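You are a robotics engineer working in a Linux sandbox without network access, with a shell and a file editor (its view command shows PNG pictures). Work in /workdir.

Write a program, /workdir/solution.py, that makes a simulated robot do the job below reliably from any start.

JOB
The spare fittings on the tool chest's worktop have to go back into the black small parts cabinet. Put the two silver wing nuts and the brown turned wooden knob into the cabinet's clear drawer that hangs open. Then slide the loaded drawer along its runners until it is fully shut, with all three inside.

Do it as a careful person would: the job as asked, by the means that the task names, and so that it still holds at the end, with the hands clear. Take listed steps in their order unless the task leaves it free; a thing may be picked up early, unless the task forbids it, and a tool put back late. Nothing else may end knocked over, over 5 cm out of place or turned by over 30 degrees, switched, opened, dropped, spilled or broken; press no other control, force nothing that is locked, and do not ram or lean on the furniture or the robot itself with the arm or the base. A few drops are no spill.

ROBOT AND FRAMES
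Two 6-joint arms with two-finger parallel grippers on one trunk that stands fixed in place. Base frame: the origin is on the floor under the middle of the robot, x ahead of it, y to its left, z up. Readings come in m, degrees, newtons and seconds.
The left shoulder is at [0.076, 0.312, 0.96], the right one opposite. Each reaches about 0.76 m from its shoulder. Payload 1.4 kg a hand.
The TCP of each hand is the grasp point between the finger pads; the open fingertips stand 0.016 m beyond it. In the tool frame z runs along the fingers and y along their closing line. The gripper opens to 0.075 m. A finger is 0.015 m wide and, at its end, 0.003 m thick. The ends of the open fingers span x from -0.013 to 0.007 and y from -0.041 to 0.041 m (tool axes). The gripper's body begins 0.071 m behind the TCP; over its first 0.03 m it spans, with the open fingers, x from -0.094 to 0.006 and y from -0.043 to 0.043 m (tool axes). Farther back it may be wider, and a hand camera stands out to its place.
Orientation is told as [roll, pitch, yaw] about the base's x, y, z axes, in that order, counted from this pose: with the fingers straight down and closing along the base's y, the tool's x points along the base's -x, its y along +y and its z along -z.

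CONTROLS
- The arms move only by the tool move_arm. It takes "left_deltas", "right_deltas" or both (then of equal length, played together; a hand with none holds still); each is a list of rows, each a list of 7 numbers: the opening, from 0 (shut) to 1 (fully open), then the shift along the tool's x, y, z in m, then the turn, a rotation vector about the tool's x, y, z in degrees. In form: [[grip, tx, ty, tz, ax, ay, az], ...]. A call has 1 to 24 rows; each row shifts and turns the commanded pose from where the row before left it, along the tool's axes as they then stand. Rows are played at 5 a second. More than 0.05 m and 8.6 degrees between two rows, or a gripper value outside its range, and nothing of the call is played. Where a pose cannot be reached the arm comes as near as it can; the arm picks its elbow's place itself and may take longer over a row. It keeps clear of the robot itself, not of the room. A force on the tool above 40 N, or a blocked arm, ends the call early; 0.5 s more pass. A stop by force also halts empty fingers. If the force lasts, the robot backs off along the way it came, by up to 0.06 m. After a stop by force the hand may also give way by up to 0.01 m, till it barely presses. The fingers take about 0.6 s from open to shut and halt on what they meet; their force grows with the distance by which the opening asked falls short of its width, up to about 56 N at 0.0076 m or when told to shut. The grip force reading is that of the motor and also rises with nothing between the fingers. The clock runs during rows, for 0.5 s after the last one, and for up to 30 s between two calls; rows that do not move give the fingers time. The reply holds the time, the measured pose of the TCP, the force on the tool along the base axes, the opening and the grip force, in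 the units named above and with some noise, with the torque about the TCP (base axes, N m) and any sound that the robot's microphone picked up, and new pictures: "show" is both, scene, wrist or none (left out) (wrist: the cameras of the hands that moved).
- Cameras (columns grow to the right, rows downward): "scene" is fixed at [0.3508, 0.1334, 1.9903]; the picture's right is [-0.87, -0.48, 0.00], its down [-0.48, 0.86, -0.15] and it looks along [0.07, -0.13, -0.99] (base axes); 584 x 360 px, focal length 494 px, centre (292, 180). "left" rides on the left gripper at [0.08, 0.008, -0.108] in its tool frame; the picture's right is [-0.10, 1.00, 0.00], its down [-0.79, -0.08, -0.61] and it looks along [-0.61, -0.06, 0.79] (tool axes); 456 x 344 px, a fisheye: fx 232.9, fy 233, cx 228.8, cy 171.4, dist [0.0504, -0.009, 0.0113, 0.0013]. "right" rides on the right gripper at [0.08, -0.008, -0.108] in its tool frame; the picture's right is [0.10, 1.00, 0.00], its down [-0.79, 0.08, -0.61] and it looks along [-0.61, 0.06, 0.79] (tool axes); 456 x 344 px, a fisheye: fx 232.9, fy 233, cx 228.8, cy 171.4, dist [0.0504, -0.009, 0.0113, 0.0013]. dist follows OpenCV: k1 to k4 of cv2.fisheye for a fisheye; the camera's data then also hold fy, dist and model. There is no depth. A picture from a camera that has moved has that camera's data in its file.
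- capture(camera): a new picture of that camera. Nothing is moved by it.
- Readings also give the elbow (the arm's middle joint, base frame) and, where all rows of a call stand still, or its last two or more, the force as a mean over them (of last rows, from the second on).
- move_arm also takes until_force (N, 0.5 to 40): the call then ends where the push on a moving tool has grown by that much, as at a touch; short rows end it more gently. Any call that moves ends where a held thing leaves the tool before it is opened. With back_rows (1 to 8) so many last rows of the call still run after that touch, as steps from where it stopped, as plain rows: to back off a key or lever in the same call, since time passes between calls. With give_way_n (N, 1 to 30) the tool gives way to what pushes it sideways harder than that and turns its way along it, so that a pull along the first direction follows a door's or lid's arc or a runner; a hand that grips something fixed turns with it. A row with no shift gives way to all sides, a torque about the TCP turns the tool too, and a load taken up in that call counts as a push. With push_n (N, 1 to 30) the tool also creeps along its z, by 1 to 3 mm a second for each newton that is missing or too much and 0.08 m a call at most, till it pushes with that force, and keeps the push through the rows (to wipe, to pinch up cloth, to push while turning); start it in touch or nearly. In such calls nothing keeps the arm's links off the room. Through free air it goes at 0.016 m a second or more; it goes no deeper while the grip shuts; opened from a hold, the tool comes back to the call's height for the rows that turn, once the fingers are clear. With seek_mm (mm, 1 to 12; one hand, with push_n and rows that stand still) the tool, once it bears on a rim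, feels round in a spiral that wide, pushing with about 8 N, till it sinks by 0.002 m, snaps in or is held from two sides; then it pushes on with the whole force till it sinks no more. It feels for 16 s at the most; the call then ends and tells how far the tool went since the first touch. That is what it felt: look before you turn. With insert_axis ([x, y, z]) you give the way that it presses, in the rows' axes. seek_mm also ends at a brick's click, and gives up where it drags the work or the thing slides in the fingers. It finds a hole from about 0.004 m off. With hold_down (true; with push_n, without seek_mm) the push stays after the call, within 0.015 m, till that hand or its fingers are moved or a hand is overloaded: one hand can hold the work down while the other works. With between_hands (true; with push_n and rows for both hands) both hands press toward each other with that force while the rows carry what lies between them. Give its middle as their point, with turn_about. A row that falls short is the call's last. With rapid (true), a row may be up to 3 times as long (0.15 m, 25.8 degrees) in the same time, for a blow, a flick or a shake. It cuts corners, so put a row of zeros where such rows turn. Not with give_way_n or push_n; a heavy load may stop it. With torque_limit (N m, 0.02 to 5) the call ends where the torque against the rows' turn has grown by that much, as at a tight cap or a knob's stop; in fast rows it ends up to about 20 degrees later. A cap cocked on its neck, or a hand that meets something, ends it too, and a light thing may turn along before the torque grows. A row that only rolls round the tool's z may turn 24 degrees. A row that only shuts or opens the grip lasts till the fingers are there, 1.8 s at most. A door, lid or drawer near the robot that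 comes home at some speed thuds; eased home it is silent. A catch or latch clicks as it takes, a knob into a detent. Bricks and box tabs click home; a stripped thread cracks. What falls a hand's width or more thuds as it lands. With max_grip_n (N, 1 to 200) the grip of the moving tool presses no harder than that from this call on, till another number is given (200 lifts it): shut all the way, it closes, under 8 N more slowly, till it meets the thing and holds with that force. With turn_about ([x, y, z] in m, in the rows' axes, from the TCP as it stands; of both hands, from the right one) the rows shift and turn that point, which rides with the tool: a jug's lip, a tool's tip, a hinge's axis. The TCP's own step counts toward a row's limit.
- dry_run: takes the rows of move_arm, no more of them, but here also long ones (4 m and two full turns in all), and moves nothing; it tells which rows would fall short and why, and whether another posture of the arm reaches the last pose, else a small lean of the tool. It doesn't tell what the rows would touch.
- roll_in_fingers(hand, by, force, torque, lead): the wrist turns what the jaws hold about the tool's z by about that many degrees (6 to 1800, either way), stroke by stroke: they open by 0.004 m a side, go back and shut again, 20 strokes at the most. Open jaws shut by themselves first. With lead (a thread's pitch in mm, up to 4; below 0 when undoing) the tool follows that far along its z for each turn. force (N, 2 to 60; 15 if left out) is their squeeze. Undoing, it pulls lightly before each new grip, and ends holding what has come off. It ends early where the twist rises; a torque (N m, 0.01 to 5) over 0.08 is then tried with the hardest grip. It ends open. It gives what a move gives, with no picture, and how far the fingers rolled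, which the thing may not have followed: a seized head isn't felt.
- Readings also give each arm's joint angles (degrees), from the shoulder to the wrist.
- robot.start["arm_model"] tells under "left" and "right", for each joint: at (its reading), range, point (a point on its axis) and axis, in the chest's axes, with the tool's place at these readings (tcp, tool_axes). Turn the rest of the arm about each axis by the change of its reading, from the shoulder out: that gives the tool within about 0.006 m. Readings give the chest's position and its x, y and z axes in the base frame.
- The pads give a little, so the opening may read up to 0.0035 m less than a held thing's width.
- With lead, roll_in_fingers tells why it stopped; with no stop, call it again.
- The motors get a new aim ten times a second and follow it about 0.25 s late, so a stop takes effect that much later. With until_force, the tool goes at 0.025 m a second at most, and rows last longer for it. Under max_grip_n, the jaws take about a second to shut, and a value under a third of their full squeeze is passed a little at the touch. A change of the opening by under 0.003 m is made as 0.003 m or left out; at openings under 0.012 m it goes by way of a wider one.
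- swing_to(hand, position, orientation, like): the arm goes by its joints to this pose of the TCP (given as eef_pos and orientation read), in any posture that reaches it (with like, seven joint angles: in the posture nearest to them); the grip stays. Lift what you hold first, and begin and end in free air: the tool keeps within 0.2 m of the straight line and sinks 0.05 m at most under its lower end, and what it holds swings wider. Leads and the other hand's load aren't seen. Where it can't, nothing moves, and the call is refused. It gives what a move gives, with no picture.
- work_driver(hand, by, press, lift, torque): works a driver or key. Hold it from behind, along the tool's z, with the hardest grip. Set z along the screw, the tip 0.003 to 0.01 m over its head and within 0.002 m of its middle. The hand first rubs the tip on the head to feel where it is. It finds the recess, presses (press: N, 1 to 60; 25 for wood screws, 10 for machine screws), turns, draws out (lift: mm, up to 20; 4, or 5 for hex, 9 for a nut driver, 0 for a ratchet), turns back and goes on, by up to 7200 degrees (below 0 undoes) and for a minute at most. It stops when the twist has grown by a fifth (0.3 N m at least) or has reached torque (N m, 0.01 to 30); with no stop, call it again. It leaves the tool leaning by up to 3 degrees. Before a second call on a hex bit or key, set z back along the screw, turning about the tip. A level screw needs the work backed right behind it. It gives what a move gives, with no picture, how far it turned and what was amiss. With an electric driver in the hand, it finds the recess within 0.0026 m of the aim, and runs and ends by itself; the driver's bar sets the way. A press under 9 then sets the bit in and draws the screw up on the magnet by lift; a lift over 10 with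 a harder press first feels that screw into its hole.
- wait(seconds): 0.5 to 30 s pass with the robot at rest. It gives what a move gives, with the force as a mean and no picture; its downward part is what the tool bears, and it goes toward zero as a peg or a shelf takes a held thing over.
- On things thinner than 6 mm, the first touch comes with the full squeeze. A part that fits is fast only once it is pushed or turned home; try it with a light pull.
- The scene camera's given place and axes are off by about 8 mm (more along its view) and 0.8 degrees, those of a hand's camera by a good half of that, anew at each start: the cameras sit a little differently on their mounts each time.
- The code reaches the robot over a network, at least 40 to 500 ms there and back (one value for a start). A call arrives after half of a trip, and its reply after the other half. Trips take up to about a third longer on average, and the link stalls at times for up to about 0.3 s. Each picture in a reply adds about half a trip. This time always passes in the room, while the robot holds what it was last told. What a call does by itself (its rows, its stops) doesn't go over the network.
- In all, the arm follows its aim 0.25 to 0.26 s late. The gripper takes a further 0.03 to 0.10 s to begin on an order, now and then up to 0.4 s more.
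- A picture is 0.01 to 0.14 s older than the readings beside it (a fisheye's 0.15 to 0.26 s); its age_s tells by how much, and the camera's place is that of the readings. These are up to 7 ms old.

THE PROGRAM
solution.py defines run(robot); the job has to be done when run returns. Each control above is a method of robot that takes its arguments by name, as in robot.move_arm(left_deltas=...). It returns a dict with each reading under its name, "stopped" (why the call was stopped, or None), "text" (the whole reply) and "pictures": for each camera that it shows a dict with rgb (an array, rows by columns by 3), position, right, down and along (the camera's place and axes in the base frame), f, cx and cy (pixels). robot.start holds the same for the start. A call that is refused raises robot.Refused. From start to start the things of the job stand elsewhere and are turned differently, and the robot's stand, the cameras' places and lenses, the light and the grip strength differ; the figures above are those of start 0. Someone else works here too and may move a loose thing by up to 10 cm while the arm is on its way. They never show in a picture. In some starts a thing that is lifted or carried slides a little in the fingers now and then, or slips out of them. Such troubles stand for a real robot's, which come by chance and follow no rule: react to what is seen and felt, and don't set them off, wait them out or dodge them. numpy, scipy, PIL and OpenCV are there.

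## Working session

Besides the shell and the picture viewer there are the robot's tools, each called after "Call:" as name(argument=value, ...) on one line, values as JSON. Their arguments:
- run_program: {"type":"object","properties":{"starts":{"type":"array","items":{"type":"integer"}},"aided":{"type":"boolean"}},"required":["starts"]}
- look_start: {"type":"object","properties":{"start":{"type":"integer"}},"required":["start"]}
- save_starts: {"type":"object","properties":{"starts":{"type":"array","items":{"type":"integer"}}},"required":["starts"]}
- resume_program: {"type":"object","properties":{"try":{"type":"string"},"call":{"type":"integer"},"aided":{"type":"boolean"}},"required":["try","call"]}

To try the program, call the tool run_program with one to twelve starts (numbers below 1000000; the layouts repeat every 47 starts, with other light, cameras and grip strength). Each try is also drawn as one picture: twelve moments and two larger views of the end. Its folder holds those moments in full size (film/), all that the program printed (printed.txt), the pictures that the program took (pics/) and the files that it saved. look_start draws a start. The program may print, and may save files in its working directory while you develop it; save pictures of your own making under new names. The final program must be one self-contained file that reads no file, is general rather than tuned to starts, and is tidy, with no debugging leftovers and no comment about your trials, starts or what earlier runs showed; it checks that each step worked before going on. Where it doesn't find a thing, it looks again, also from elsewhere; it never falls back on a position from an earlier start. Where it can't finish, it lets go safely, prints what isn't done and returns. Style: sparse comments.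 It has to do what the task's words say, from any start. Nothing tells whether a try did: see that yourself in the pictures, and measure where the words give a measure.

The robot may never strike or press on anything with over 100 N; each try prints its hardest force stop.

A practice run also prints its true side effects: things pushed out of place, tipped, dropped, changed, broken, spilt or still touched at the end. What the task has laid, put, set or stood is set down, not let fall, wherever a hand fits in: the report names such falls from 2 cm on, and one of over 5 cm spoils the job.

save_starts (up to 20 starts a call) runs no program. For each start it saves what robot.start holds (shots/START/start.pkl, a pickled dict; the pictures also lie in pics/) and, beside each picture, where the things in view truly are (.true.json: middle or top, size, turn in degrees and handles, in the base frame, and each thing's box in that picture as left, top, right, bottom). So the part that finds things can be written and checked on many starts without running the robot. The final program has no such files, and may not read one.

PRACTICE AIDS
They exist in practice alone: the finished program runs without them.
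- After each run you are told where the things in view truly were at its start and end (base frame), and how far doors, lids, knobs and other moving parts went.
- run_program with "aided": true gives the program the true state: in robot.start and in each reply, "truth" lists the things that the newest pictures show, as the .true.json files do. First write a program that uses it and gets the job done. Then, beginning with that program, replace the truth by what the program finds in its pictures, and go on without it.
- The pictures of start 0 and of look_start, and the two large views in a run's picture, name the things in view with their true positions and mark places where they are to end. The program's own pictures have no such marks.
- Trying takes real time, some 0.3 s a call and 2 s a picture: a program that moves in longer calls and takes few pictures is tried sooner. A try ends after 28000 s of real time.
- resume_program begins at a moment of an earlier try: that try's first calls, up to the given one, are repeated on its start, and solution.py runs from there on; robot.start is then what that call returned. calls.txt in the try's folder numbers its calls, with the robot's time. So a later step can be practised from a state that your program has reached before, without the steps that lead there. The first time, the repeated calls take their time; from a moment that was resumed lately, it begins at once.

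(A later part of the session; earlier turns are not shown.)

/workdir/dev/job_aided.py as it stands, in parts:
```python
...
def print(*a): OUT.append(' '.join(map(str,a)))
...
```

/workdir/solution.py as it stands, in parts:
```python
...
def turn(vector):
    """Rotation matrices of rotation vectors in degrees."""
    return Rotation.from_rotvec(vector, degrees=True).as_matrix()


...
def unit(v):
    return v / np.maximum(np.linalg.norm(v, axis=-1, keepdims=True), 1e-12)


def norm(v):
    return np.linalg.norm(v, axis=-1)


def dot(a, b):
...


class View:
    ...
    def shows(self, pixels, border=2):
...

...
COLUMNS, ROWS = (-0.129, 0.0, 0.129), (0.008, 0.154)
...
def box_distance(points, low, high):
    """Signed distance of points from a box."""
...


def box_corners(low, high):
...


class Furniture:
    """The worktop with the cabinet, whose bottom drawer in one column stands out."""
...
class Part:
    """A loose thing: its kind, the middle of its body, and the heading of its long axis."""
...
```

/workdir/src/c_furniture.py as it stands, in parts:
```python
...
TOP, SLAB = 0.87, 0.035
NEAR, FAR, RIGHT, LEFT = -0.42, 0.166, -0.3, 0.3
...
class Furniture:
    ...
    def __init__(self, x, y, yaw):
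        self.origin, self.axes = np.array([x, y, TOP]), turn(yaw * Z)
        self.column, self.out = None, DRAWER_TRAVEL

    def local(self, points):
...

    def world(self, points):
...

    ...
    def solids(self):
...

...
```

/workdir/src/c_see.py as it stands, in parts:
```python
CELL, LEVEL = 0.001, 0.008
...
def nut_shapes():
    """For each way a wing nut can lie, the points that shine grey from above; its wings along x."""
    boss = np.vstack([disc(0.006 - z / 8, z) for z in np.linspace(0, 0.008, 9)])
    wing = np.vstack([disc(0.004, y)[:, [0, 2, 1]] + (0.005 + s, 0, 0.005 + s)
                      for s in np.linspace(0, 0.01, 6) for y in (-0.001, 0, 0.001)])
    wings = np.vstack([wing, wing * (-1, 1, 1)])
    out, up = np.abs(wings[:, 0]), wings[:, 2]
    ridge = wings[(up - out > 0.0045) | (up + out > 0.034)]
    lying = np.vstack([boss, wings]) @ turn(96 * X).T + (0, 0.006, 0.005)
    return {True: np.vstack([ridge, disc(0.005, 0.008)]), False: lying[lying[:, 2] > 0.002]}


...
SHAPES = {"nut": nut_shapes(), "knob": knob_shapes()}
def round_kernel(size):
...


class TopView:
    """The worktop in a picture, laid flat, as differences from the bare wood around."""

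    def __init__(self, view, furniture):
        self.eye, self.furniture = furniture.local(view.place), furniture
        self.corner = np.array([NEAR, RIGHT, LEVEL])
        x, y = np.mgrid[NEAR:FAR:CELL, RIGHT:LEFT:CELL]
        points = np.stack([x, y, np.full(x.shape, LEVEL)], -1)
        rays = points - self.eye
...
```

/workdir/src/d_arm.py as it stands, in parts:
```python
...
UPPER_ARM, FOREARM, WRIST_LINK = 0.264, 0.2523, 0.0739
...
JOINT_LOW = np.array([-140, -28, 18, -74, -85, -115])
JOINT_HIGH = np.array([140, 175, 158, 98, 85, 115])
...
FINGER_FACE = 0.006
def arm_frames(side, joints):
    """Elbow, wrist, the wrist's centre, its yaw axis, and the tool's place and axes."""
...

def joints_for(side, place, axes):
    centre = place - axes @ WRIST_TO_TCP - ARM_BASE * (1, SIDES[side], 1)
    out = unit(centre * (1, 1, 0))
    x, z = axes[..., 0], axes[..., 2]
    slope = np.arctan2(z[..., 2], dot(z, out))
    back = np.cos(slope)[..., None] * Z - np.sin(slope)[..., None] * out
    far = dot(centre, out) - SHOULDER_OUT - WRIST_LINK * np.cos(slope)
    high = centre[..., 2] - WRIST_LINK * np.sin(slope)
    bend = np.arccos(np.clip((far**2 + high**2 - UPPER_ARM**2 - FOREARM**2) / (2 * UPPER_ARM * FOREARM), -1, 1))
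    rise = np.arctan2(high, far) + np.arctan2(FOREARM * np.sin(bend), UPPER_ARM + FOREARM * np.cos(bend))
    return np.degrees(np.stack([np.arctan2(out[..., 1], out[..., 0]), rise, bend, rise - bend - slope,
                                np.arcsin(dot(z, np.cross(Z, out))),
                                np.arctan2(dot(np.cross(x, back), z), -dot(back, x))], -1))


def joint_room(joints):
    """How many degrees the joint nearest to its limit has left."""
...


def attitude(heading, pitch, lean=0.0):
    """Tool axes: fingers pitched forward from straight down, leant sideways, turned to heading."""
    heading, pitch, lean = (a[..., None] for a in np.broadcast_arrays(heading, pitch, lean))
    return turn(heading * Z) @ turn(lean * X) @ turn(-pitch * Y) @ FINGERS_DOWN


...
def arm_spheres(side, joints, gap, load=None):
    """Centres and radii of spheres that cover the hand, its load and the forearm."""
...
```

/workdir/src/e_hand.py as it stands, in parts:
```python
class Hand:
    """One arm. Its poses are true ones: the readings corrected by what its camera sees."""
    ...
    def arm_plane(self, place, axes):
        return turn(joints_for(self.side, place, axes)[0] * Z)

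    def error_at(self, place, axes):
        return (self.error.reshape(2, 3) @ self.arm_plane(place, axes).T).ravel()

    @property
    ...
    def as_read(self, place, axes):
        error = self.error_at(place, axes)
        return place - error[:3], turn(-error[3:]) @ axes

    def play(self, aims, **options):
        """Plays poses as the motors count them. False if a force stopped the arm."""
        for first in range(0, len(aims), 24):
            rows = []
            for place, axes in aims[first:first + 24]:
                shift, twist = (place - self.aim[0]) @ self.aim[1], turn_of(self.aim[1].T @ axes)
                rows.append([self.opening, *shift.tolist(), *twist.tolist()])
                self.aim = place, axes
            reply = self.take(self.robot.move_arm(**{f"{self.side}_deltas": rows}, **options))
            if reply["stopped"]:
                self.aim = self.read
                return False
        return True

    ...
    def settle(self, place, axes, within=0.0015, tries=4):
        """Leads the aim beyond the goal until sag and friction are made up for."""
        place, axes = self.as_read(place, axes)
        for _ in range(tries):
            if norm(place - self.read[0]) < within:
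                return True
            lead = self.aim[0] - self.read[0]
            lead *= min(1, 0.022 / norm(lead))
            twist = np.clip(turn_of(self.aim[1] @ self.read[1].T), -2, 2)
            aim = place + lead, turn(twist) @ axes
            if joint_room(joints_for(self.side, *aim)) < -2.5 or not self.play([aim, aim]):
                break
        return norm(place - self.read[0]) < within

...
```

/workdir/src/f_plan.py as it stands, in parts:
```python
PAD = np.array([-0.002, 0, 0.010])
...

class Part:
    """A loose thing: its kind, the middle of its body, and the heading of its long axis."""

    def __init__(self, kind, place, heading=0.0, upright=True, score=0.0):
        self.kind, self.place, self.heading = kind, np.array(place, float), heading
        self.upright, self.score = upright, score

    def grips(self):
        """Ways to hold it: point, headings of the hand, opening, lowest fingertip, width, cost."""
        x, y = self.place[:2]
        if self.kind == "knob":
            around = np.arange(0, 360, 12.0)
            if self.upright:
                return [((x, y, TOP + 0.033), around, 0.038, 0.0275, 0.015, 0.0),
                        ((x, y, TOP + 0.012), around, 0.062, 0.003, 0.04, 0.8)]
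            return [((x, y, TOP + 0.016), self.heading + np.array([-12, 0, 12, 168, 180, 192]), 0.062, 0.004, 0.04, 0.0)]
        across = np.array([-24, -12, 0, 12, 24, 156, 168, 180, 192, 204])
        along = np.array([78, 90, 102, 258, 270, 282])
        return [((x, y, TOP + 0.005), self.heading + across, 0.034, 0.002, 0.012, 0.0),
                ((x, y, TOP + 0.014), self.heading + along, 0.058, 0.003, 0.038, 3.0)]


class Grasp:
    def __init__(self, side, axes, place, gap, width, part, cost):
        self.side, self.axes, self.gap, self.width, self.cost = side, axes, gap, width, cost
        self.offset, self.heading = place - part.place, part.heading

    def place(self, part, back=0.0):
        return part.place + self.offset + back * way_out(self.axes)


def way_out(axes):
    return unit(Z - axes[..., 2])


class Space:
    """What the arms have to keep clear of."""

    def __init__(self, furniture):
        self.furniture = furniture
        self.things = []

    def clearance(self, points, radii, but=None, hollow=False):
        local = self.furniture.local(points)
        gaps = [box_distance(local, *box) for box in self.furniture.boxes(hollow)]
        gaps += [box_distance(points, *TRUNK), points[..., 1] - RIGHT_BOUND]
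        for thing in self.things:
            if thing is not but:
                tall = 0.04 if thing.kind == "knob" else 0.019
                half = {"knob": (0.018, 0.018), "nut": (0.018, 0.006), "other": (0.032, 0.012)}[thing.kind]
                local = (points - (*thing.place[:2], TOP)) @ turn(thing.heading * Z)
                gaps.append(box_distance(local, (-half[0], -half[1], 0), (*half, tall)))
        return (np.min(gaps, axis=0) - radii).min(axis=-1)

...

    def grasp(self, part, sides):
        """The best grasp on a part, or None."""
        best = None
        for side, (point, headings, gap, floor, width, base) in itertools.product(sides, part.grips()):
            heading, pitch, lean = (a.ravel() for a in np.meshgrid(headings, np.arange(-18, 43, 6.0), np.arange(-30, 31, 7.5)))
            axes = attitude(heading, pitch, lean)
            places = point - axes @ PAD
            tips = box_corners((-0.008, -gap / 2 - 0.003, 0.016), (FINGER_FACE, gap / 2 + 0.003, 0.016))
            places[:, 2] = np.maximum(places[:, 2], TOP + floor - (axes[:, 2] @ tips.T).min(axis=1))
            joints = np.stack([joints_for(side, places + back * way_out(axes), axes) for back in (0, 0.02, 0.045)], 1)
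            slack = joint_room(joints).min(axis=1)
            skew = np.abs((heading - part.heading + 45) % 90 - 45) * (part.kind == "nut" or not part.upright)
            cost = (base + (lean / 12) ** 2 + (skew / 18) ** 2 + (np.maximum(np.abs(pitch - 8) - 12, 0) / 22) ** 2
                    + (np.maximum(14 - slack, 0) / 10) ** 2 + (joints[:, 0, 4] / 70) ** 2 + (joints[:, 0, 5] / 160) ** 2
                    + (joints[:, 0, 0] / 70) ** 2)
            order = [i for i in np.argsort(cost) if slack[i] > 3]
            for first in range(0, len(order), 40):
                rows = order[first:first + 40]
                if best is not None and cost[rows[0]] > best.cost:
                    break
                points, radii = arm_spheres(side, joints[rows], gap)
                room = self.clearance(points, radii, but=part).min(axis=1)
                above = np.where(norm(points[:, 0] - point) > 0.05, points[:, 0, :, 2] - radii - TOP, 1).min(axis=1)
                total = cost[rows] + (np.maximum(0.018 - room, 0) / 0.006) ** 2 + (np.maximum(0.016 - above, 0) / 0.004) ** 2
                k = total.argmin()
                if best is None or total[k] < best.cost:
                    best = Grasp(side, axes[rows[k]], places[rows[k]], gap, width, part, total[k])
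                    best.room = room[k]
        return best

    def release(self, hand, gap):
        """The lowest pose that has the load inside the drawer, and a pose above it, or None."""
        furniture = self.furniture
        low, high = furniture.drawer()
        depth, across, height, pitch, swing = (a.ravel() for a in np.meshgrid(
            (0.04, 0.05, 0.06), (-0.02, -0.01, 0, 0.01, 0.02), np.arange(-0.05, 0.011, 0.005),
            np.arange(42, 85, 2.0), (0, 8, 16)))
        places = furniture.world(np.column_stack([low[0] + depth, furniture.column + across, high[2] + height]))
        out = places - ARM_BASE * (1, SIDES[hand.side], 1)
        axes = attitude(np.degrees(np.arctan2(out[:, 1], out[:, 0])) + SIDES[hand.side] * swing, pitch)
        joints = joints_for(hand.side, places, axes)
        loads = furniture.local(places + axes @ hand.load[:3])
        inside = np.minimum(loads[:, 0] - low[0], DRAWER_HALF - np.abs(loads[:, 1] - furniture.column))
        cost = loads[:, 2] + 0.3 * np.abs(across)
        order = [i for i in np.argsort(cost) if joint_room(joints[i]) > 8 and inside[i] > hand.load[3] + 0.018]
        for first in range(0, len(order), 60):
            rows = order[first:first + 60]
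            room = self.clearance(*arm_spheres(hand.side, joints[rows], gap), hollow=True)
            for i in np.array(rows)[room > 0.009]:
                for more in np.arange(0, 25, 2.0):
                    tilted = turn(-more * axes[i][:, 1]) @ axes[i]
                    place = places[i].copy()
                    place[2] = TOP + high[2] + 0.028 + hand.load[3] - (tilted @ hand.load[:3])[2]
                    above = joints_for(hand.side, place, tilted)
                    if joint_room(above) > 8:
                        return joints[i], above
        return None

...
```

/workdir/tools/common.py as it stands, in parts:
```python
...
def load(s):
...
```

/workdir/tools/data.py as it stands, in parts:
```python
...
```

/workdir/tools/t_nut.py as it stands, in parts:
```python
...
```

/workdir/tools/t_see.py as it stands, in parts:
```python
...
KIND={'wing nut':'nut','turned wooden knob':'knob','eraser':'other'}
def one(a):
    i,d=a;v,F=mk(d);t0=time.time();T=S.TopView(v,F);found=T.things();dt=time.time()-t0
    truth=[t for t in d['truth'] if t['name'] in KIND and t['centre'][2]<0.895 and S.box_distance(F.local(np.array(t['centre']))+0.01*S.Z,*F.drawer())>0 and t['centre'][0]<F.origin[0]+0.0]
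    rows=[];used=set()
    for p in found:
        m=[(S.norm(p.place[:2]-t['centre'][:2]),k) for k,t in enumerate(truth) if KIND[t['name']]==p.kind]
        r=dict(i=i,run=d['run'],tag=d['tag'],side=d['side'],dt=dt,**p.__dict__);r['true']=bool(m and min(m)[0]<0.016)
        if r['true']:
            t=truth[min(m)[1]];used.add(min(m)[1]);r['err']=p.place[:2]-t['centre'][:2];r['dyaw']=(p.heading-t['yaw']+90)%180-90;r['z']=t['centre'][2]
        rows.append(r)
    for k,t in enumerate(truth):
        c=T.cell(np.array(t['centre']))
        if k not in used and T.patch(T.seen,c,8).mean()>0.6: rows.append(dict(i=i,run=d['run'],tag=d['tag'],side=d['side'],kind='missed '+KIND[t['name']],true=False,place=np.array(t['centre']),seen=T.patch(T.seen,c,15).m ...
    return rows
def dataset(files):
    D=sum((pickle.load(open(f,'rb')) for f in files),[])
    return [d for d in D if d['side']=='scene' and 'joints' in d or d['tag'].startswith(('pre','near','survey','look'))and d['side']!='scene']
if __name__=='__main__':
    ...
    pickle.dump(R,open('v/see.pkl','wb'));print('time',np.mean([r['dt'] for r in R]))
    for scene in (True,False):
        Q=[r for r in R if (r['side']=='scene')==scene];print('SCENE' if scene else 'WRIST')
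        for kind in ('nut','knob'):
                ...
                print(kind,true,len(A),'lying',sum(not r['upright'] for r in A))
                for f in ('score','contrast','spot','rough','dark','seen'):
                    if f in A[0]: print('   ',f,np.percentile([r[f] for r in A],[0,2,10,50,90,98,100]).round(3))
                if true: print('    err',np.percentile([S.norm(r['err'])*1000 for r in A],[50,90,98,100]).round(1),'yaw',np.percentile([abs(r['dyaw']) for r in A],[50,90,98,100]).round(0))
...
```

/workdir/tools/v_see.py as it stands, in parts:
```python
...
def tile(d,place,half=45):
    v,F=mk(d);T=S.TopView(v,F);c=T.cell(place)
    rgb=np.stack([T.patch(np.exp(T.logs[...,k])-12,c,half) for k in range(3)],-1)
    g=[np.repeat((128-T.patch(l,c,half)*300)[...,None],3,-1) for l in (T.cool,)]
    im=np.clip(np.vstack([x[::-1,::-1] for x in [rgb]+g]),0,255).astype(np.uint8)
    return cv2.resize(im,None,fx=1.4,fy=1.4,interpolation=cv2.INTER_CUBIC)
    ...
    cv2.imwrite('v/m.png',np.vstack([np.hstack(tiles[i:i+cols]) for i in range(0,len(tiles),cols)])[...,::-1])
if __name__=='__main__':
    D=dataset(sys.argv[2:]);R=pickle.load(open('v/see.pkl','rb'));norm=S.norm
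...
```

View /workdir/v/m.png

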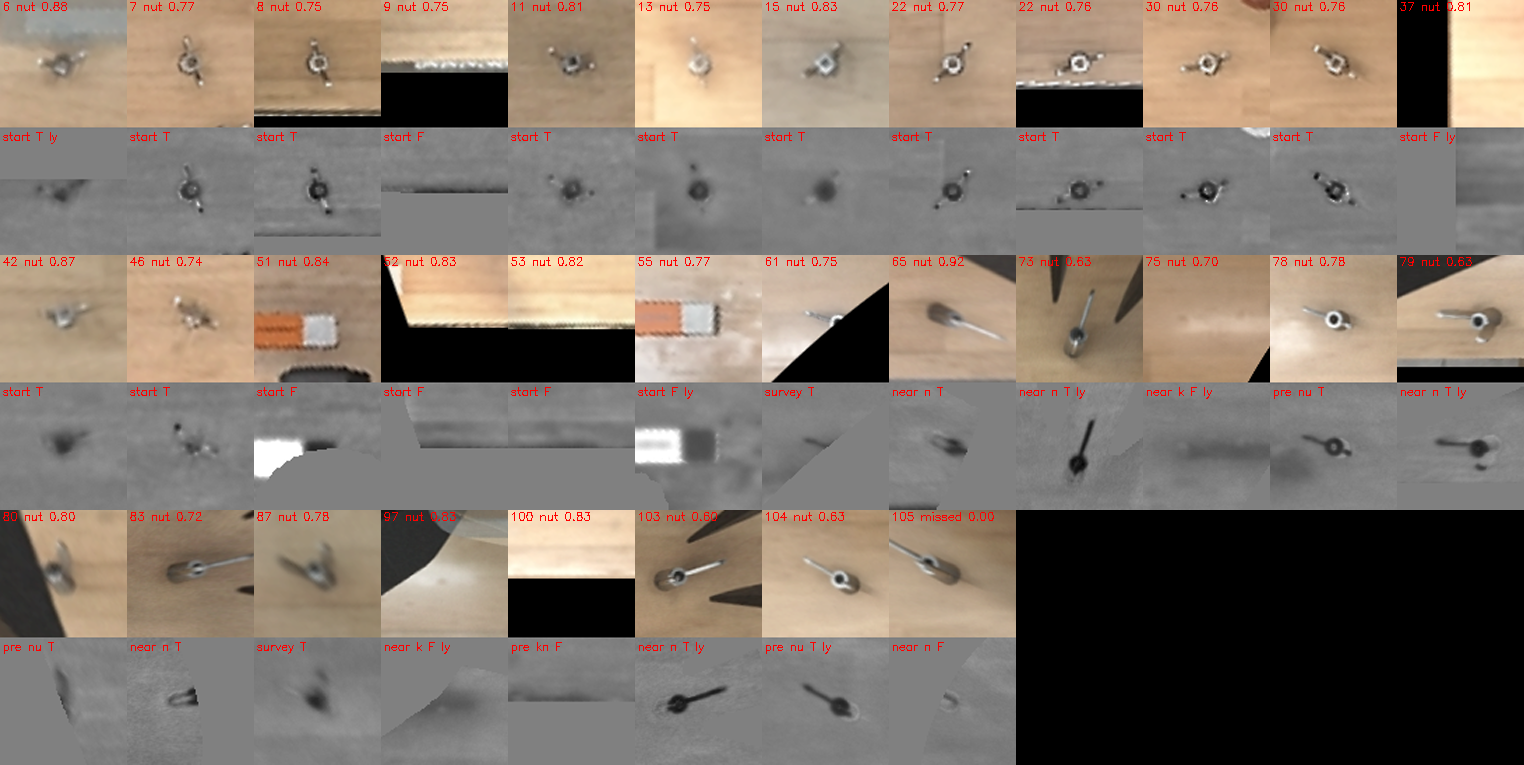

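```bash
cd /workdir && python3 - <<'E'
s=open('src/c_see.py').read()
head=s[:s.index('class TopView')]
open('src/c_see.py','w').write(head+'''class Flat:
    """A picture of the worktop, laid on a plane, as differences from the bare wood around.

    The plane is the worktop's own or, for a close look at a place, one that faces the camera.
    """

    def __init__(self, view, furniture, near=None):
        self.eye, self.furniture = furniture.local(view.place), furniture
        self.corner, self.sides = np.array([NEAR, RIGHT, LEVEL]), np.array([X, Y])
        size = np.array([FAR - NEAR, LEFT - RIGHT])
        if near is not None:
            near = furniture.local(near) * (1, 1, 0) + LEVEL * Z
            across = unit(np.cross(Z, near - self.eye))
            self.sides, size = np.array([unit(np.cross(near - self.eye, across)), across]), np.full(2, 0.17)
            self.corner = near - size / 2 @ self.sides
        cells = np.moveaxis(np.indices(2 * (size / CELL / 2).astype(int)), 0, -1)
        rays = self.rays(cells)
        pixels = view.pixels(furniture.world(self.eye + rays)).astype(np.float32)
        self.grain = norm(rays) / view.focal[0] / CELL
        self.shown = view.shows(pixels) & (norm(rays[..., :2]) < -rays[..., 2] * (1.7 if near is None else 20))
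        rays = (rays * self.eye[2] / np.maximum(-rays[..., 2:], 1e-3) + 1e-9).astype(np.float32)
        x, y, _ = np.moveaxis(self.eye + rays, -1, 0)
        bare = self.shown & (x > NEAR) & (x < FAR) & (y > RIGHT) & (y < LEFT)
        for box in furniture.solids():
            low, high = ((corner - self.eye).astype(np.float32) / rays for corner in box)
            enter, leave = np.minimum(low, high).max(axis=-1), np.maximum(low, high).min(axis=-1)
            bare &= np.maximum(enter, 0) > np.minimum(leave, 1)
        inside = cv2.distanceTransform(np.pad(bare, 1).astype(np.uint8), cv2.DIST_L2, 5)[1:-1, 1:-1]
        self.seen = inside > 2 + 1.3 * self.grain
        self.logs = np.log(cv2.remap(view.rgb, pixels, None, cv2.INTER_LINEAR).astype(np.float32) + 12)
        red, green, blue = np.moveaxis(self.logs - self.wood(), -1, 0) * self.seen
        self.dark, self.cool, self.red = -(red + green + blue) / 3, blue - red, red - green

    def wood(self):
        seen, logs = self.seen[::2, ::2], self.logs[::2, ::2]
        wood = filler = np.median(logs[seen], axis=0) if seen.any() else np.zeros(3)
        for limit in (0.5, 0.25):
            plain = (seen & (np.abs(logs - wood).max(axis=-1) < limit))[..., None].astype(np.float32)
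            weight = cv2.GaussianBlur(plain, (0, 0), 12)[..., None]
            around = (cv2.GaussianBlur(logs * plain, (0, 0), 12) + 0.01 * filler) / (weight + 0.01)
            plain = plain + seen[..., None] * (logs.mean(axis=-1, keepdims=True) > filler.mean()) * (limit > 0.4)
            levels = np.clip((np.where(plain, logs, around) - 3.4) * 115, 0, 255).astype(np.uint8)
            wood = cv2.medianBlur(levels, 41).astype(np.float32) / 115 + 3.4
        return cv2.resize(cv2.blur(wood, (5, 5)), self.seen.shape[::-1])

    def rays(self, cells):
        return self.corner + CELL * np.asarray(cells) @ self.sides - self.eye

    def foot(self, cell):
        """Where on the worktop a thing stands that shows at a cell, in the furniture's frame."""
        ray = self.rays(cell)
        return self.eye + ray * (self.eye[2] - LEVEL) / max(-ray[2], 1e-3) - LEVEL * Z

    def cells(self, points):
        normal, rays = np.cross(*self.sides), points - self.eye
        spots = self.eye + rays * (dot(self.corner - self.eye, normal) / dot(rays, normal))[..., None]
        return (spots - self.corner) @ self.sides.T / CELL

    @staticmethod
    def patch(image, cell, half):
        return cv2.getRectSubPix(np.pad(image.astype(np.float32), 1), (2 * half + 1,) * 2,
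                                 (float(cell[1]) + 1, float(cell[0]) + 1))

    def stamp(self, points, cell, half):
        """How a body that stands at a cell covers the cells around it."""
        spots = np.rint(self.cells(self.foot(cell) + points) - cell) + half
        stamp = np.zeros((2 * half + 1, 2 * half + 1), np.float32)
        stamp[tuple(np.clip(spots, 0, 2 * half).astype(int).T)] = 1
        stamp = cv2.morphologyEx(stamp, cv2.MORPH_CLOSE, np.ones((3, 3)))
        return cv2.GaussianBlur(stamp, (0, 0), 0.6 + 0.5 * self.patch(self.grain, cell, 0).item())

    def fit(self, kind, image, cell, half, reach):
        """The pose near a cell in which a nut or the knob is most like the image."""
        poses = [(True, heading) for heading in range(0, 180 if kind == "nut" else 1, 6)]
        poses += [(False, heading) for heading in range(0, 360, 15)]
        for _ in range(3):
            stamps = [self.stamp(SHAPES[kind][upright] @ turn(heading * Z).T, cell, half) for upright, heading in poses]
            window = cv2.dilate((np.max(stamps, axis=0) > 0.3).astype(np.float32), round_kernel(9))
            near, seen = (self.patch(layer, cell, half + reach) for layer in (image, self.seen))
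            energy = np.maximum(cv2.matchTemplate(near**2, window, cv2.TM_CCORR), 1e-3)
            fits = []
            for (upright, heading), stamp in zip(poses, stamps):
                match = cv2.matchTemplate(near, stamp, cv2.TM_CCORR) / np.sum(stamp**2)
                shown = cv2.matchTemplate(seen, stamp**2, cv2.TM_CCORR) / np.sum(stamp**2)
                score = match * np.sqrt(np.sum(stamp**2) / energy / np.maximum(shown, 0.7))
                score = score * np.sqrt(energy / energy.max()) ** 0.5
                i = np.unravel_index(score.argmax(), score.shape)
                fits.append((score[i] - 0.03 * (not upright), upright, heading, i, shown[i], match[i]))
            score, upright, heading, i, shown, contrast = max(fits)
            cell = np.add(cell, i) - reach
            if norm(np.subtract(i, reach)) < 5:
                break
        part = Part(kind, self.furniture.world(self.foot(cell)), heading + self.furniture.yaw, upright, score)
        part.seen, part.contrast, part.cell = shown, contrast, cell
        return part

    def things(self):
        found = []
        dark, cool, red = (cv2.GaussianBlur(layer, (0, 0), 1) for layer in (self.dark, self.cool, self.red))
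        brown = (np.clip(dark / 0.25 - 0.5, 0, 1) * np.clip(red / 0.06 - 0.3, 0, 1)
                 * np.clip((2.6 * dark + cool) / 0.2 + 0.5, 0, 1))
        odd = ((dark > 0.35) | (np.abs(cool) > 0.13)).astype(np.uint8)
        bulk = cv2.morphologyEx(cv2.morphologyEx(odd, cv2.MORPH_CLOSE, round_kernel(5)), cv2.MORPH_OPEN, round_kernel(15))
        count, labels = cv2.connectedComponents(bulk)
        for label in range(1, count):
            blob = labels == label
            cells = np.argwhere(blob)
            if brown[blob].mean() > 0.45:
                found.append(self.fit("knob", brown, np.rint(cells.mean(axis=0)), 70, 25))
            elif len(cells) > 900 or cool[blob].mean() < 0:
                middle, size, heading = cv2.minAreaRect(cells.astype(np.float32))
                found.append(Part("other", self.furniture.world(self.foot(middle)), heading + self.furniture.yaw))
                found[-1].half = np.multiply(size, CELL / 2)
            else:
                bulk[blob] = 0
        grey = np.maximum(self.cool - 0.03, 0) * (cv2.dilate(bulk, round_kernel(9)) == 0)
        spots = cv2.GaussianBlur(grey, (0, 0), 3.5) - cv2.GaussianBlur(grey, (0, 0), 10)
        peaks = (spots == cv2.dilate(spots, round_kernel(31))) & (spots > 0.03) & self.seen
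        detail = self.dark - cv2.GaussianBlur(self.dark, (0, 0), 4)
        for cell in sorted(np.argwhere(peaks), key=lambda c: -spots[tuple(c)])[:6]:
            nut = self.fit("nut", grey, cell, 45, 10)
            nut.spot = spots[tuple(cell)]
            nut.rough = self.patch(detail, nut.cell, 8).std()
            nut.dark = self.patch(self.dark, nut.cell, 8).mean()
            found.append(nut)
        return found


''')
s=open('src/c_furniture.py').read()
s=s.replace("self.origin, self.axes = np.array([x, y, TOP]), turn(yaw * Z)","self.origin, self.yaw, self.axes = np.array([x, y, TOP]), yaw, turn(yaw * Z)")
open('src/c_furniture.py','w').write(s)
s=open('tools/t_see.py').read()
s=s.replace("T=S.TopView(v,F)","T=S.Flat(v,F,d.get('near'))").replace("c=T.cell(np.array(t['centre']))","c=T.cells(F.local(np.array(t['centre'])))")
s=s.replace("""    return [d for d in D if d['side']=='scene' and 'joints' in d or d['tag'].startswith(('pre','near','survey','look'))and d['side']!='scene']""",
"""    D=[d for d in D if d['side']=='scene' and 'joints' in d or d['tag'].startswith(('pre','near','survey','look'))and d['side']!='scene']
    for d in D:
        if d['tag'].startswith(('pre','near')):
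            p=d['pose'][0]+d['pose'][1][:,2]*0.02
            m=[(S.norm(p[:2]-t['centre'][:2]),t['centre']) for t in d['truth'] if KIND.get(t['name'])==d['tag'].split()[1]]
            if m and min(m)[0]<0.06: d['near']=np.array(min(m)[1])+(0.002,-0.003,0);d['side']='close'
    return D""")
s=s.replace("""    for scene in (True,False):
        Q=[r for r in R if (r['side']=='scene')==scene];print('SCENE' if scene else 'WRIST')""","""    for scene in (('scene',),('left','right'),('close',)):
        Q=[r for r in R if r['side'] in scene and (scene!=('close',) or S.norm(r['place'][:2]-D[r['i']]['near'][:2])<0.035)];print(scene)""")
s=s.replace("[0,2,10,50,90,98,100]","[0,5,50,95,100]").replace("for f in ('score','contrast','spot','rough','dark','seen'):\n                    if f in A[0]: print('   ',f,np.percentile([r[f] for r in A],[0,5,50,95,100]).round(3))","print('   ',*[f'{f} {np.percentile([r[f] for r in A],[0,5,50,95,100]).round(2)}' for f in ('score','contrast','spot','rough','dark','seen') if f in A[0]])")
open('tools/t_see.py','w').write(s)
s=open('tools/v_see.py').read()
s=s.replace("T=S.TopView(v,F);c=T.cell(place)","T=S.Flat(v,F,d.get('near'));c=T.cells(F.local(place)*(1,1,0)+0.008*S.Z)")
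open('tools/v_see.py','w').write(s)
E
cat src/[a-f]_*.py dev/job_aided.py > solution.py; python3 tools/t_see.py v/scenes.pkl v/d1.pkl
```

```text
time 0.6058758597507655
('scene',)
nut True 117 lying 0
    score [0.74 0.78 0.87 0.92 0.94] contrast [0.11 0.16 0.22 0.27 0.3 ] spot [0.05 0.09 0.11 0.14 0.15] rough [0.07 0.1  0.17 0.27 0.32] dark [-0.02  0.07  0.15  0.23  0.27] seen [0.92 1.   1.   1.   1.  ]
    err [2.2 4.2 5.1 5.4] yaw [ 2.  6. 17. 86.]
nut False 13 lying 4
    score [0.61 0.65 0.79 0.85 0.85] contrast [0.03 0.05 0.12 0.19 0.2 ] spot [0.03 0.03 0.04 0.12 0.14] rough [0.01 0.01 0.05 0.16 0.19] dark [-0.24 -0.15 -0.05  0.1   0.16] seen [0.63 0.65 0.75 0.9  1.  ]
knob True 60 lying 0
    score [0.92 0.94 0.95 0.97 0.98] contrast [0.81 0.85 0.9  0.94 1.01] seen [0.87 1.   1.   1.   1.  ]
    err [1.4 3.2 4.  4.5] yaw [53. 85. 88. 88.]
[]
('left', 'right')
nut True 19 lying 0
    score [0.77 0.79 0.9  0.95 0.96] contrast [0.07 0.18 0.26 0.31 0.32] spot [0.04 0.05 0.14 0.17 0.18] rough [0.06 0.12 0.2  0.3  0.3 ] dark [0.05 0.18 0.28 0.38 0.45] seen [0.7  0.95 1.   1.   1.  ]
    err [ 3.2  5.9  8.7 10. ] yaw [ 3.  7. 16. 20.]
nut False 5 lying 3
    score [0.69 0.69 0.76 0.81 0.82] contrast [0.05 0.05 0.07 0.14 0.16] spot [0.03 0.03 0.05 0.1  0.12] rough [0.01 0.01 0.04 0.07 0.07] dark [-0.17 -0.16 -0.14 -0.08 -0.07] seen [0.7  0.71 0.85 0.98 1.  ]
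knob True 7 lying 0
    score [0.91 0.92 0.98 1.   1.  ] contrast [0.55 0.62 0.9  0.98 1.  ] seen [0.63 0.66 0.94 1.   1.  ]
    err [4.1 6.9 8.2 8.5] yaw [51. 58. 61. 62.]
[(61, 'other', [0.36, 0.28]), (61, 'missed other', [0.36, 0.3]), (69, 'other', [0.41, 0.28]), (69, 'missed other', [0.42, 0.3])]
('close',)
nut True 20 lying 0
    score [0.8  0.87 0.92 0.97 0.97] contrast [0.21 0.21 0.3  0.34 0.34] spot [0.1  0.11 0.15 0.17 0.17] rough [0.14 0.15 0.21 0.3  0.33] dark [0.15 0.16 0.21 0.28 0.29] seen [1. 1. 1. 1. 1.]
    err [3.9 6.  6.5 6.6] yaw [2. 3. 3. 3.]
nut False 1 lying 0
    score [0.84 0.84 0.84 0.84 0.84] contrast [0.19 0.19 0.19 0.19 0.19] spot [0.08 0.08 0.08 0.08 0.08] rough [0.18 0.18 0.18 0.18 0.18] dark [0.24 0.24 0.24 0.24 0.24] seen [1. 1. 1. 1. 1.]
knob True 11 lying 1
    score [0.91 0.92 0.97 0.98 0.98] contrast [0.59 0.63 0.93 0.98 0.98] seen [0.67 0.69 1.   1.   1.  ]
    err [4.2 7.  7.1 7.2] yaw [51. 65. 82. 86.]
[(105, 'missed nut', [0.54, 0.06])]
```

```bash
cd /workdir && cat > tools/t_err.py <<'E'
from t_see import *
D=dataset(sys.argv[1:]);R=pickle.load(open('v/see.pkl','rb'))
for kind in ('nut','knob'):
  for side in (('scene',),('left','right'),('close',)):
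    rows=[]
    for r in R:
        if r['kind']==kind and r['true'] and r['side'] in side and r['seen']>0.9:
            d=D[r['i']];ray=r['place']-d['view']['place'];a=S.unit(ray[:2]);ang=np.degrees(np.arctan2(S.norm(ray[:2]),-ray[2]))
            rows.append([ang,1000*r['err']@a,1000*(r['err'][1]*a[0]-r['err'][0]*a[1]),*(1000*r['err'])])
    rows=np.array(rows);print(kind,side,len(rows),rows.mean(0).round(1),rows.std(0).round(1))
    if side==('close',): print(rows[:,:3].round(0).astype(int).tolist())
E
python3 tools/t_err.py v/scenes.pkl v/d1.pkl
```

```text
nut ('scene',) 117 [12.1 -0.7  0.9 -1.4  1.3] [5.  1.9 1.7 1.3 1.5]
nut ('left', 'right') 18 [48.9 -2.5  0.1 -3.1 -0.9] [5.  1.4 2.5 1.3 1.5]
nut ('close',) 21 [42.1  0.1  0.1 -1.7 -0.4] [8.7 2.5 3.1 2.4 2.7]
[[30, -1, 1], [39, -2, 0], [31, 2, -3], [39, 0, -4], [40, 0, -3], [47, 0, -3], [50, -1, -4], [39, -1, 0], [49, 0, 0], [28, -3, 5], [32, -4, 3], [42, -3, 4], [48, 2, -2], [61, 3, -2], [30, 0, 4], [40, 1, 6], [48, 7, -1], [56, 5, -1], [39, -2, -1], [51, 0, -1], [46, -1, 4]]
knob ('scene',) 59 [14.9 -0.8 -0.1 -1.   0.3] [5.7 1.5 1.1 1.3 1.1]
knob ('left', 'right') 5 [47.6 -3.5 -0.5 -3.6 -0.8] [7.8 1.8 1.  1.4 1.2]
knob ('close',) 13 [43.5 -2.8  0.6 -2.1  1. ] [11.3  3.4  1.1  3.1  2.4]
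[[34, -2, -2], [44, -3, 1], [54, -8, 1], [48, -1, 0], [59, -3, 0], [39, -3, 2], [48, -2, 2], [48, -6, 0], [61, -5, 1], [47, -1, 0], [22, 7, 0], [27, -4, 1], [34, -5, 2]]
```

```bash
cd /workdir && for s in 2 11 17 20; do grep -E " push  | back " runs/009_start$s/out.txt | tail -9 | sed 's/.*miss/miss/; s/err.*F/F/; s/ \+/ /g' | tr '\n' ';'; echo; done; python3 - <<'E'
import pickle,numpy as np,cv2,solution as S
D=[d for d in pickle.load(open('v/d1.pkl','rb')) if d['side']=='scene' and d['run'] in('009_start2','009_start11','009_start20')]
rows=[]
for run in ('009_start2','009_start11','009_start20'):
    Q=[d for d in D if d['run']==run];Q=Q[0:1]+Q[2::2][:4];ims=[]
    for d in Q:
        v=object.__new__(S.View);v.__dict__=d['view']
        x,y=np.meshgrid(np.arange(0.04,-0.15,-0.001),np.arange(-0.04,-0.22,-0.001),indexing='ij')
        uv=v.pixels(d['origin']+np.stack([x,y,0*x+0.015],-1)).astype(np.float32)
        ims.append(cv2.remap(v.rgb,uv[...,0],uv[...,1],cv2.INTER_CUBIC).astype(float))
    ims=ims[:4]
    rows.append(np.hstack(ims+[128+3*(b-a) for a,b in zip(ims,ims[1:])]))
cv2.imwrite('v/m.png',np.clip(np.vstack(rows),0,255).astype(np.uint8)[...,::-1])
E
```

```text
miss [-17.1 2.6 5.9] lead [ 1.3 -2.6 -6.6] F [-9.6 -4. -0.2];miss [-14.9 3.2 6.1] lead [ 2.1 -3.2 -6.8] F [-8.6 -2.7 -0.3];miss [-11.2 3.1 6. ] lead [ 1.4 -3.1 -6.7] F [-9.3 -2.7 0.4];miss [-8.9 3.4 6.2] lead [ 2.1 -3.4 -6.9] F [-10.6 -3.9 0. ];miss [-6.5 3.4 6.4] lead [ 2.7 -3.4 -7.1] F [-11.6 -3.4 0. ];miss [-4.6 3.2 6.8] lead [ 3.8 -3.2 -7.5] F [-13.4 -3.9 1.3];miss [-4.3 3.2 6.9] lead [ 6.5 -3.2 -7.6] F [-18.7 -7. 1. ];miss [-4.1 3.1 6.6] lead [ 9.3 -3.1 -7.3] F [-28.2 -9.6 2.4];miss None lead [-0.7 1.3 12.7] F [ 6.3 1.4 -1.2];
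miss [-19.2 4.4 3.5] lead [ 1.2 -1. -5.3] F [-7.6 -1.9 -0.2];miss [-16.8 4.6 3.7] lead [ 1.9 -1.2 -5.5] F [-8.3 -2.6 -0.6];miss [-14. 4.7 3.9] lead [ 2.1 -1.3 -5.7] F [-8.5 -2.6 0.2];miss [-11.4 5.2 4.1] lead [ 2.5 -1.8 -5.9] F [-6.8 -2.6 0.2];miss [-8.5 5.6 4.5] lead [ 2.6 -2.2 -6.3] F [-9.5 -4.3 0.1];miss [-5.5 5.7 4.8] lead [ 2.6 -2.3 -6.6] F [-8.6 -2.9 -0.5];miss [-3.7 5.6 4.9] lead [ 3.8 -2.3 -6.7] F [-14.2 -4.7 -0.3];miss [-3.2 5.7 4.3] lead [ 6.3 -2.4 -6.1] F [-22.6 -8.5 1.9];miss None lead [-1.7 -1.5 9.8] F [ 5.9 1.4 -1.9];
miss [-9.1 25. 6. ] lead [ -6.8 -29. -7.8] F [-6.8 2.8 -0.1];miss [-5.6 25.1 6.1] lead [ -7.3 -29.2 -7.9] F [-7.9 3.9 0. ];miss [-3. 26.6 6.1] lead [ -6.9 -30.7 -7.9] F [-8.1 3.6 0.6];miss [-2.7 26.7 6. ] lead [ -4.2 -30.8 -7.8] F [-11.5 4. 0.3];miss [-2.5 26.5 6.2] lead [ -1.4 -30.6 -8. ] F [-14.1 4.8 0.3];miss [-2. 26.6 6.2] lead [ 1.1 -30.6 -8. ] F [-20.3 7.2 1.8];miss [-1.8 26.6 6.3] lead [ 3.9 -30.6 -8.1] F [-21.3 5.9 0.9];miss [-1.5 26.7 6.4] lead [ 6.6 -30.7 -8.2] F [-23.1 7.1 2.5];miss None lead [-10. -28.3 8.7] F [ 4.9 -3.4 -0.7];
miss [-13.3 -10.7 10.9] lead [ 5.1 10.9 -9.9] F [-8.1 -2.2 -0.1];miss [-11.3 -10.5 11.1] lead [ 6.1 10.7 -10.1] F [-8.4 -3.4 0. ];miss [ -8. -10.7 10.9] lead [ 5.8 10.9 -9.9] F [-9.8 -2.3 0.2];miss [ -5. -11.5 10.2] lead [ 5.8 11.7 -9.2] F [-10.9 -3.2 -0.2];miss [ -2.1 -12.6 10. ] lead [ 5.9 12.8 -9. ] F [-13.1 -4.9 0.8];miss [ -1.7 -12.6 10.1] lead [ 8.5 12.8 -9.1] F [-19.4 -6.6 1.2];miss [ -1.6 -12.6 10.5] lead [11.4 12.8 -9.5] F [-21.1 -7.5 1.3];miss [ -1.1 -12.5 10.4] lead [13.9 12.8 -9.4] F [-33.3 -10.2 1.4];miss None lead [ 2.7 15.1 7.4] F [ 8.4 2.9 -1.1];
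```

View /workdir/v/m.png

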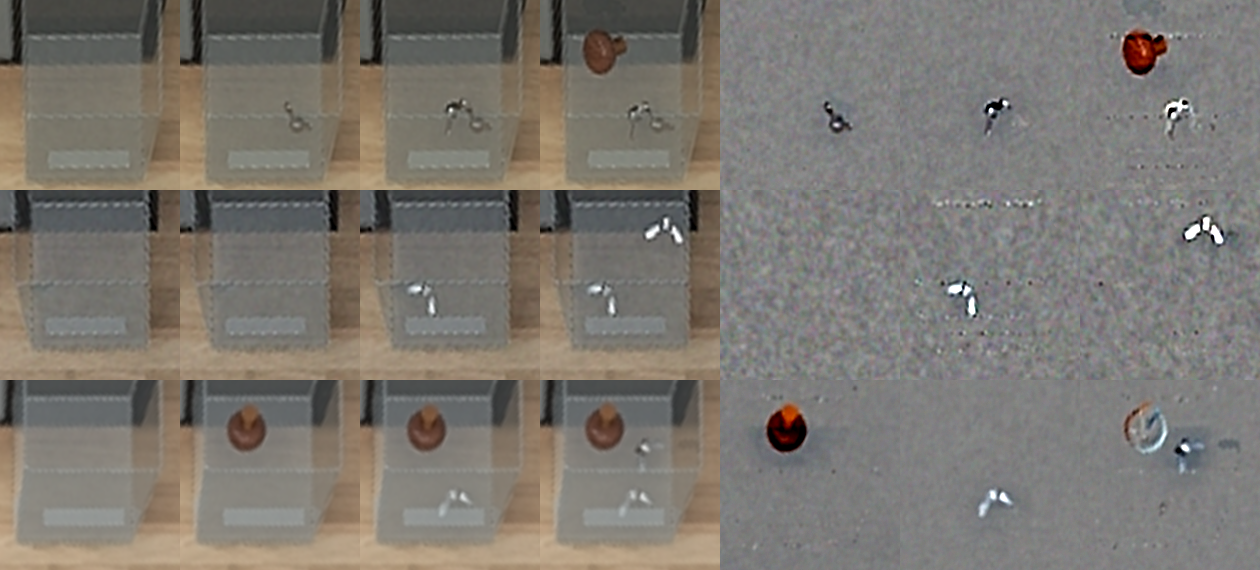

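```bash
cd /workdir && python3 - <<'E'
s=open('src/f_plan.py').read()
i=s.index('class Part:');j=s.index('class Space:')
part='''class Part:
    """A loose thing: its kind, its place on the worktop, and the heading of its long axis."""

    def __init__(self, kind, place, heading=0.0, upright=True, score=0.0, half=None):
        self.kind, self.place, self.heading = kind, np.array([place[0], place[1], TOP]), heading
        self.upright, self.score = upright, score
        self.half = half or {"nut": (0.018, 0.006 if upright else 0.01), "knob": (0.018 if upright else 0.026, 0.018)}[kind]
        self.height = 0.04 if kind == "knob" else 0.019

    def distance(self, points):
        local = (points - self.place) @ turn(self.heading * Z)
        return box_distance(local, (-self.half[0], -self.half[1], 0), (*self.half, self.height))

    def grips(self):
        """Ways to hold it: point, headings of the hand, opening, lowest fingertip, width, cost."""
        around = np.arange(0, 360, 12.0)
        square = self.heading + np.array([-12, 0, 12, 168, 180, 192])
        skew = self.heading + np.array([-24, -12, 0, 12, 24, 156, 168, 180, 192, 204])
        if self.kind == "knob" and self.upright:
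            return [(0.033 * Z, around, 0.04, 0.0275, 0.015, 0.0), (0.033 * Z, around, 0.028, 0.0275, 0.015, 1.5),
                    (0.012 * Z, around, 0.062, 0.003, 0.04, 1.2)]
        if self.kind == "knob":
            return [(0.017 * Z, skew, 0.064, 0.004, 0.04, 0.0), (0.014 * Z, square + 90, 0.068, 0.003, 0.04, 6.0)]
        if not self.upright:
            return [(0.004 * Z, skew, 0.04, 0.001, 0.019, 0.0), (0.004 * Z, square + 90, 0.058, 0.001, 0.038, 4.0)]
        wing = 0.013 * turn(self.heading * Z)[:, 0]
        return [(0.005 * Z, skew, 0.034, 0.0015, 0.012, 0.0), (0.005 * Z, skew, 0.024, 0.0015, 0.012, 1.5),
                (0.014 * Z + wing, skew, 0.015, 0.005, 0.003, 3.5), (0.014 * Z - wing, skew, 0.015, 0.005, 0.003, 3.5),
                (0.014 * Z, square + 90, 0.056, 0.003, 0.038, 4.5)]


'''
open('src/c_part.py','w').write(part)
s=s[:i]+'''class Grasp:
    def __init__(self, hand, part, place, axes, gap, width, room, cost):
        self.hand, self.offset, self.axes = hand, place - part.place, axes
        self.gap, self.width, self.room, self.cost = gap, width, room, cost

    def place(self, part, back=0.0):
        return part.place + self.offset + back * way_out(self.axes)


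def way_out(axes):
    return unit(Z - axes[..., 2])


'''+s[j:]
i=s.index('        for thing in self.things:');j=s.index('        return (np.min(gaps')
s=s[:i]+"        gaps += [thing.distance(points) for thing in self.things if thing is not but]\n"+s[j:]
i=s.index('    def grasp(self');j=s.index('    def release(self')
s=s[:i]+'''    def grasp(self, part, hands):
        """The best grasp on a part, or None."""
        best = None
        for (point, headings, gap, floor, width, base), hand in itertools.product(part.grips(), hands):
            if best is not None and base > best.cost:
                continue
            heading, pitch, lean = (a.ravel() for a in np.meshgrid(headings, np.arange(-18, 55, 6.0), np.arange(-45, 46, 7.5)))
            axes = attitude(heading, pitch, lean)
            places = part.place + point - axes @ PAD
            tips = box_corners((-0.008, -gap / 2 - 0.003, 0.016), (FINGER_FACE, gap / 2 + 0.003, 0.016))
            lift = np.maximum(TOP + floor - places[:, 2] - (axes[:, 2] @ tips.T).min(axis=1), 0)
            places[:, 2] += lift
            line = places[:, None] + np.array([0, 0.02, 0.045])[:, None] * way_out(axes)[:, None]
            joints = joints_for(hand.side, line, axes[:, None])
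            slack = hand.slack(line, axes[:, None]).min(axis=1)
            skew = np.abs((heading - part.heading + 45) % 90 - 45) * (part.kind == "nut" or not part.upright)
            cost = (base + (lean / 22) ** 2 + (np.maximum(lift - 0.002, 0) / 0.004) ** 2 + (skew / 18) ** 2
                    + (np.maximum(np.abs(pitch - 8) - 12, 0) / 22) ** 2 + (np.maximum(16 - slack, 0) / 10) ** 2
                    + (joints[:, 0, 4] / 70) ** 2 + (joints[:, 0, 5] / 160) ** 2 + (joints[:, 0, 0] / 70) ** 2)
            order = [i for i in np.argsort(cost) if slack[i] > 0]
            for first in range(0, len(order), 60):
                rows = order[first:first + 60]
                if best is not None and cost[rows[0]] > best.cost:
                    break
                points, radii = arm_spheres(hand.side, joints[rows], gap)
                room = self.clearance(points, radii, but=part).min(axis=1)
                above = np.where(norm(points[:, 0] - part.place) > 0.06, points[:, 0, :, 2] - radii - TOP, 1).min(axis=1)
                total = cost[rows] + (np.maximum(0.017 - room, 0) / 0.005) ** 2 + (np.maximum(0.016 - above, 0) / 0.004) ** 2
                k = total.argmin()
                if best is None or total[k] < best.cost:
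                    best = Grasp(hand, part, places[rows[k]], axes[rows[k]], gap, width, min(room[k], above[k]), total[k])
                    best.info = pitch[rows[k]], lean[rows[k]], lift[rows[k]], slack[rows[k]]
        return best

'''+s[j:]
open('src/f_plan.py','w').write(s)

s=open('src/d_arm.py').read()
s=s.replace("def joints_for(side, place, axes):","def joints_for(side, place, axes, least_bend=0.0):")
s=s.replace("""    bend = np.arccos(np.clip((far**2 + high**2 - UPPER_ARM**2 - FOREARM**2) / (2 * UPPER_ARM * FOREARM), -1, 1))
""","""    bend = np.arccos(np.clip((far**2 + high**2 - UPPER_ARM**2 - FOREARM**2) / (2 * UPPER_ARM * FOREARM),
                             -1, np.cos(np.radians(least_bend))))
""")
s=s.replace("def attitude(",'''def within_reach(side, place, axes):
    joints = joints_for(side, place, axes, least_bend=11)
    return arm_frames(side, np.clip(joints, JOINT_LOW - (0, 0, 7, 0, 0, 0), JOINT_HIGH + 1))[4:]


def attitude(''')
open('src/d_arm.py','w').write(s)

s=open('src/e_hand.py').read()
s=s.replace('''        return turn(joints_for(self.side, place, axes)[0] * Z)

    def error_at(self, place, axes):
        return (self.error.reshape(2, 3) @ self.arm_plane(place, axes).T).ravel()
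''','''        azimuth = joints_for(self.side, place, axes)[..., :1]
        return turn((azimuth * Z).reshape(-1, 3)).reshape(*azimuth.shape[:-1], 3, 3)

    def error_at(self, place, axes):
        return (self.error.reshape(2, 3) @ self.arm_plane(place, axes).T).ravel()
''')
s=s.replace('''        error = self.error_at(place, axes)
        return place - error[:3], turn(-error[3:]) @ axes
''','''        plane = self.arm_plane(place, axes)
        return place - plane @ self.error[:3], plane @ turn(-self.error[3:]) @ np.swapaxes(plane, -1, -2) @ axes

    def slack(self, place, axes):
        """How many degrees the joints have to spare at these poses."""
        return joint_room(joints_for(self.side, *self.as_read(place, axes)))
''')
s=s.replace('''            for place, axes in aims[first:first + 24]:
''','''            for aim in aims[first:first + 24]:
                place, axes = within_reach(self.side, *aim)
''')
s=s.replace('''            if reply["stopped"]:
                self.aim = self.read
                return False
''','''            if reply["stopped"] or "out of reach" in reply["text"]:
                self.aim = self.read
                return False
''')
s=s.replace("if joint_room(joints_for(self.side, *aim)) < -2.5 or not self.play([aim, aim]):","if not self.play([aim, aim]):")
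open('src/e_hand.py','w').write(s)
s=open('src/c_see.py').read()
s=s.replace('''heading + self.furniture.yaw))
                found[-1].half = np.multiply(size, CELL / 2)''','''heading + self.furniture.yaw,
                                  half=(size[0] * CELL / 2, size[1] * CELL / 2)))''')
open('src/c_see.py','w').write(s)
s=open('src/d_arm.py').read()
s=s.replace("    x, z = axes[..., 0], axes[..., 2]\n","    x, z = np.broadcast_arrays(axes[..., 0], axes[..., 2], centre)[:2]\n")
open('src/d_arm.py','w').write(s)
E
cat src/[a-f]_*.py > solution.py; cat > tools/t_plan.py <<'E'
from data import *
from common import load
import solution as S,time
from multiprocessing import Pool
def parts(T):
    out=[]
    for t in T:
        if t['name']=='wing nut': out.append(S.Part('nut',t['centre'],t['yaw']))
        elif 'knob' in t['name']: out.append(S.Part('knob',t['centre']))
        elif t['name']=='eraser': out.append(S.Part('other',t['centre'],t['yaw'],half=(0.031,0.011)))
    return out
def one(a):
    s,moved=a;d,t,D=load(s);F=S.Furniture(D[0]+0.051,D[1]+0.129,0);F.column=S.COLUMNS[0];sp=S.Space(F)
    class R: start=d
    H=[S.Hand(R,k) for k in S.SIDES];rng=np.random.default_rng(s+100*moved);out=[]
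    P=parts(t)
    for p in P:
        if p.kind=='other': continue
        sp.things=[q for q in P if q.kind=='other']
        if moved:
            while True:
                a=rng.uniform(0,7);q=S.Part(p.kind,p.place+rng.uniform(0.05,0.1)*np.array([np.cos(a),np.sin(a),0]),rng.uniform(0,180));l=F.local(q.place)
                if min(S.box_distance(l+0.01*S.Z,*b) for b in F.solids())>0.028 and l[0]>S.NEAR+0.03 and abs(l[1])<0.27 and all(e.distance(q.place)>0.03 for e in sp.things): break
            p=q
        t0=time.time();g=sp.grasp(p,H)
        out.append((s,p.kind,F.local(p.place)[:2].round(3).tolist(),round(p.heading),None if g is None else (g.hand.side,round(g.room*1000),g.width,g.gap,round(g.cost,1),np.round(g.info,3).tolist()),round(time.time()-t0,1)))
    return out
if __name__=='__main__':
    for mv in ([0],[1,2,3]):
        with Pool(2) as P: R=sum(P.map(one,[(s,m) for s in range(47) for m in mv]),[])
        print(len(R),'max time',max(r[-1] for r in R),'mean',np.mean([r[-1] for r in R]))
        for r in R:
            if r[4] is None or r[4][1]<7: print(str(r[:-1]).replace('np.float64',''))
E
OMP_NUM_THREADS=1 python3 tools/t_plan.py
```

```text
141 max time 1.7 mean 0.125531914893617
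(6, 'nut', [-0.137, -0.117], -80, ('left', 2, 0.003, 0.015, (15.1), [24.0, 30.0, 0.004, 46.002]))
423 max time 0.7 mean 0.12340425531914895
```

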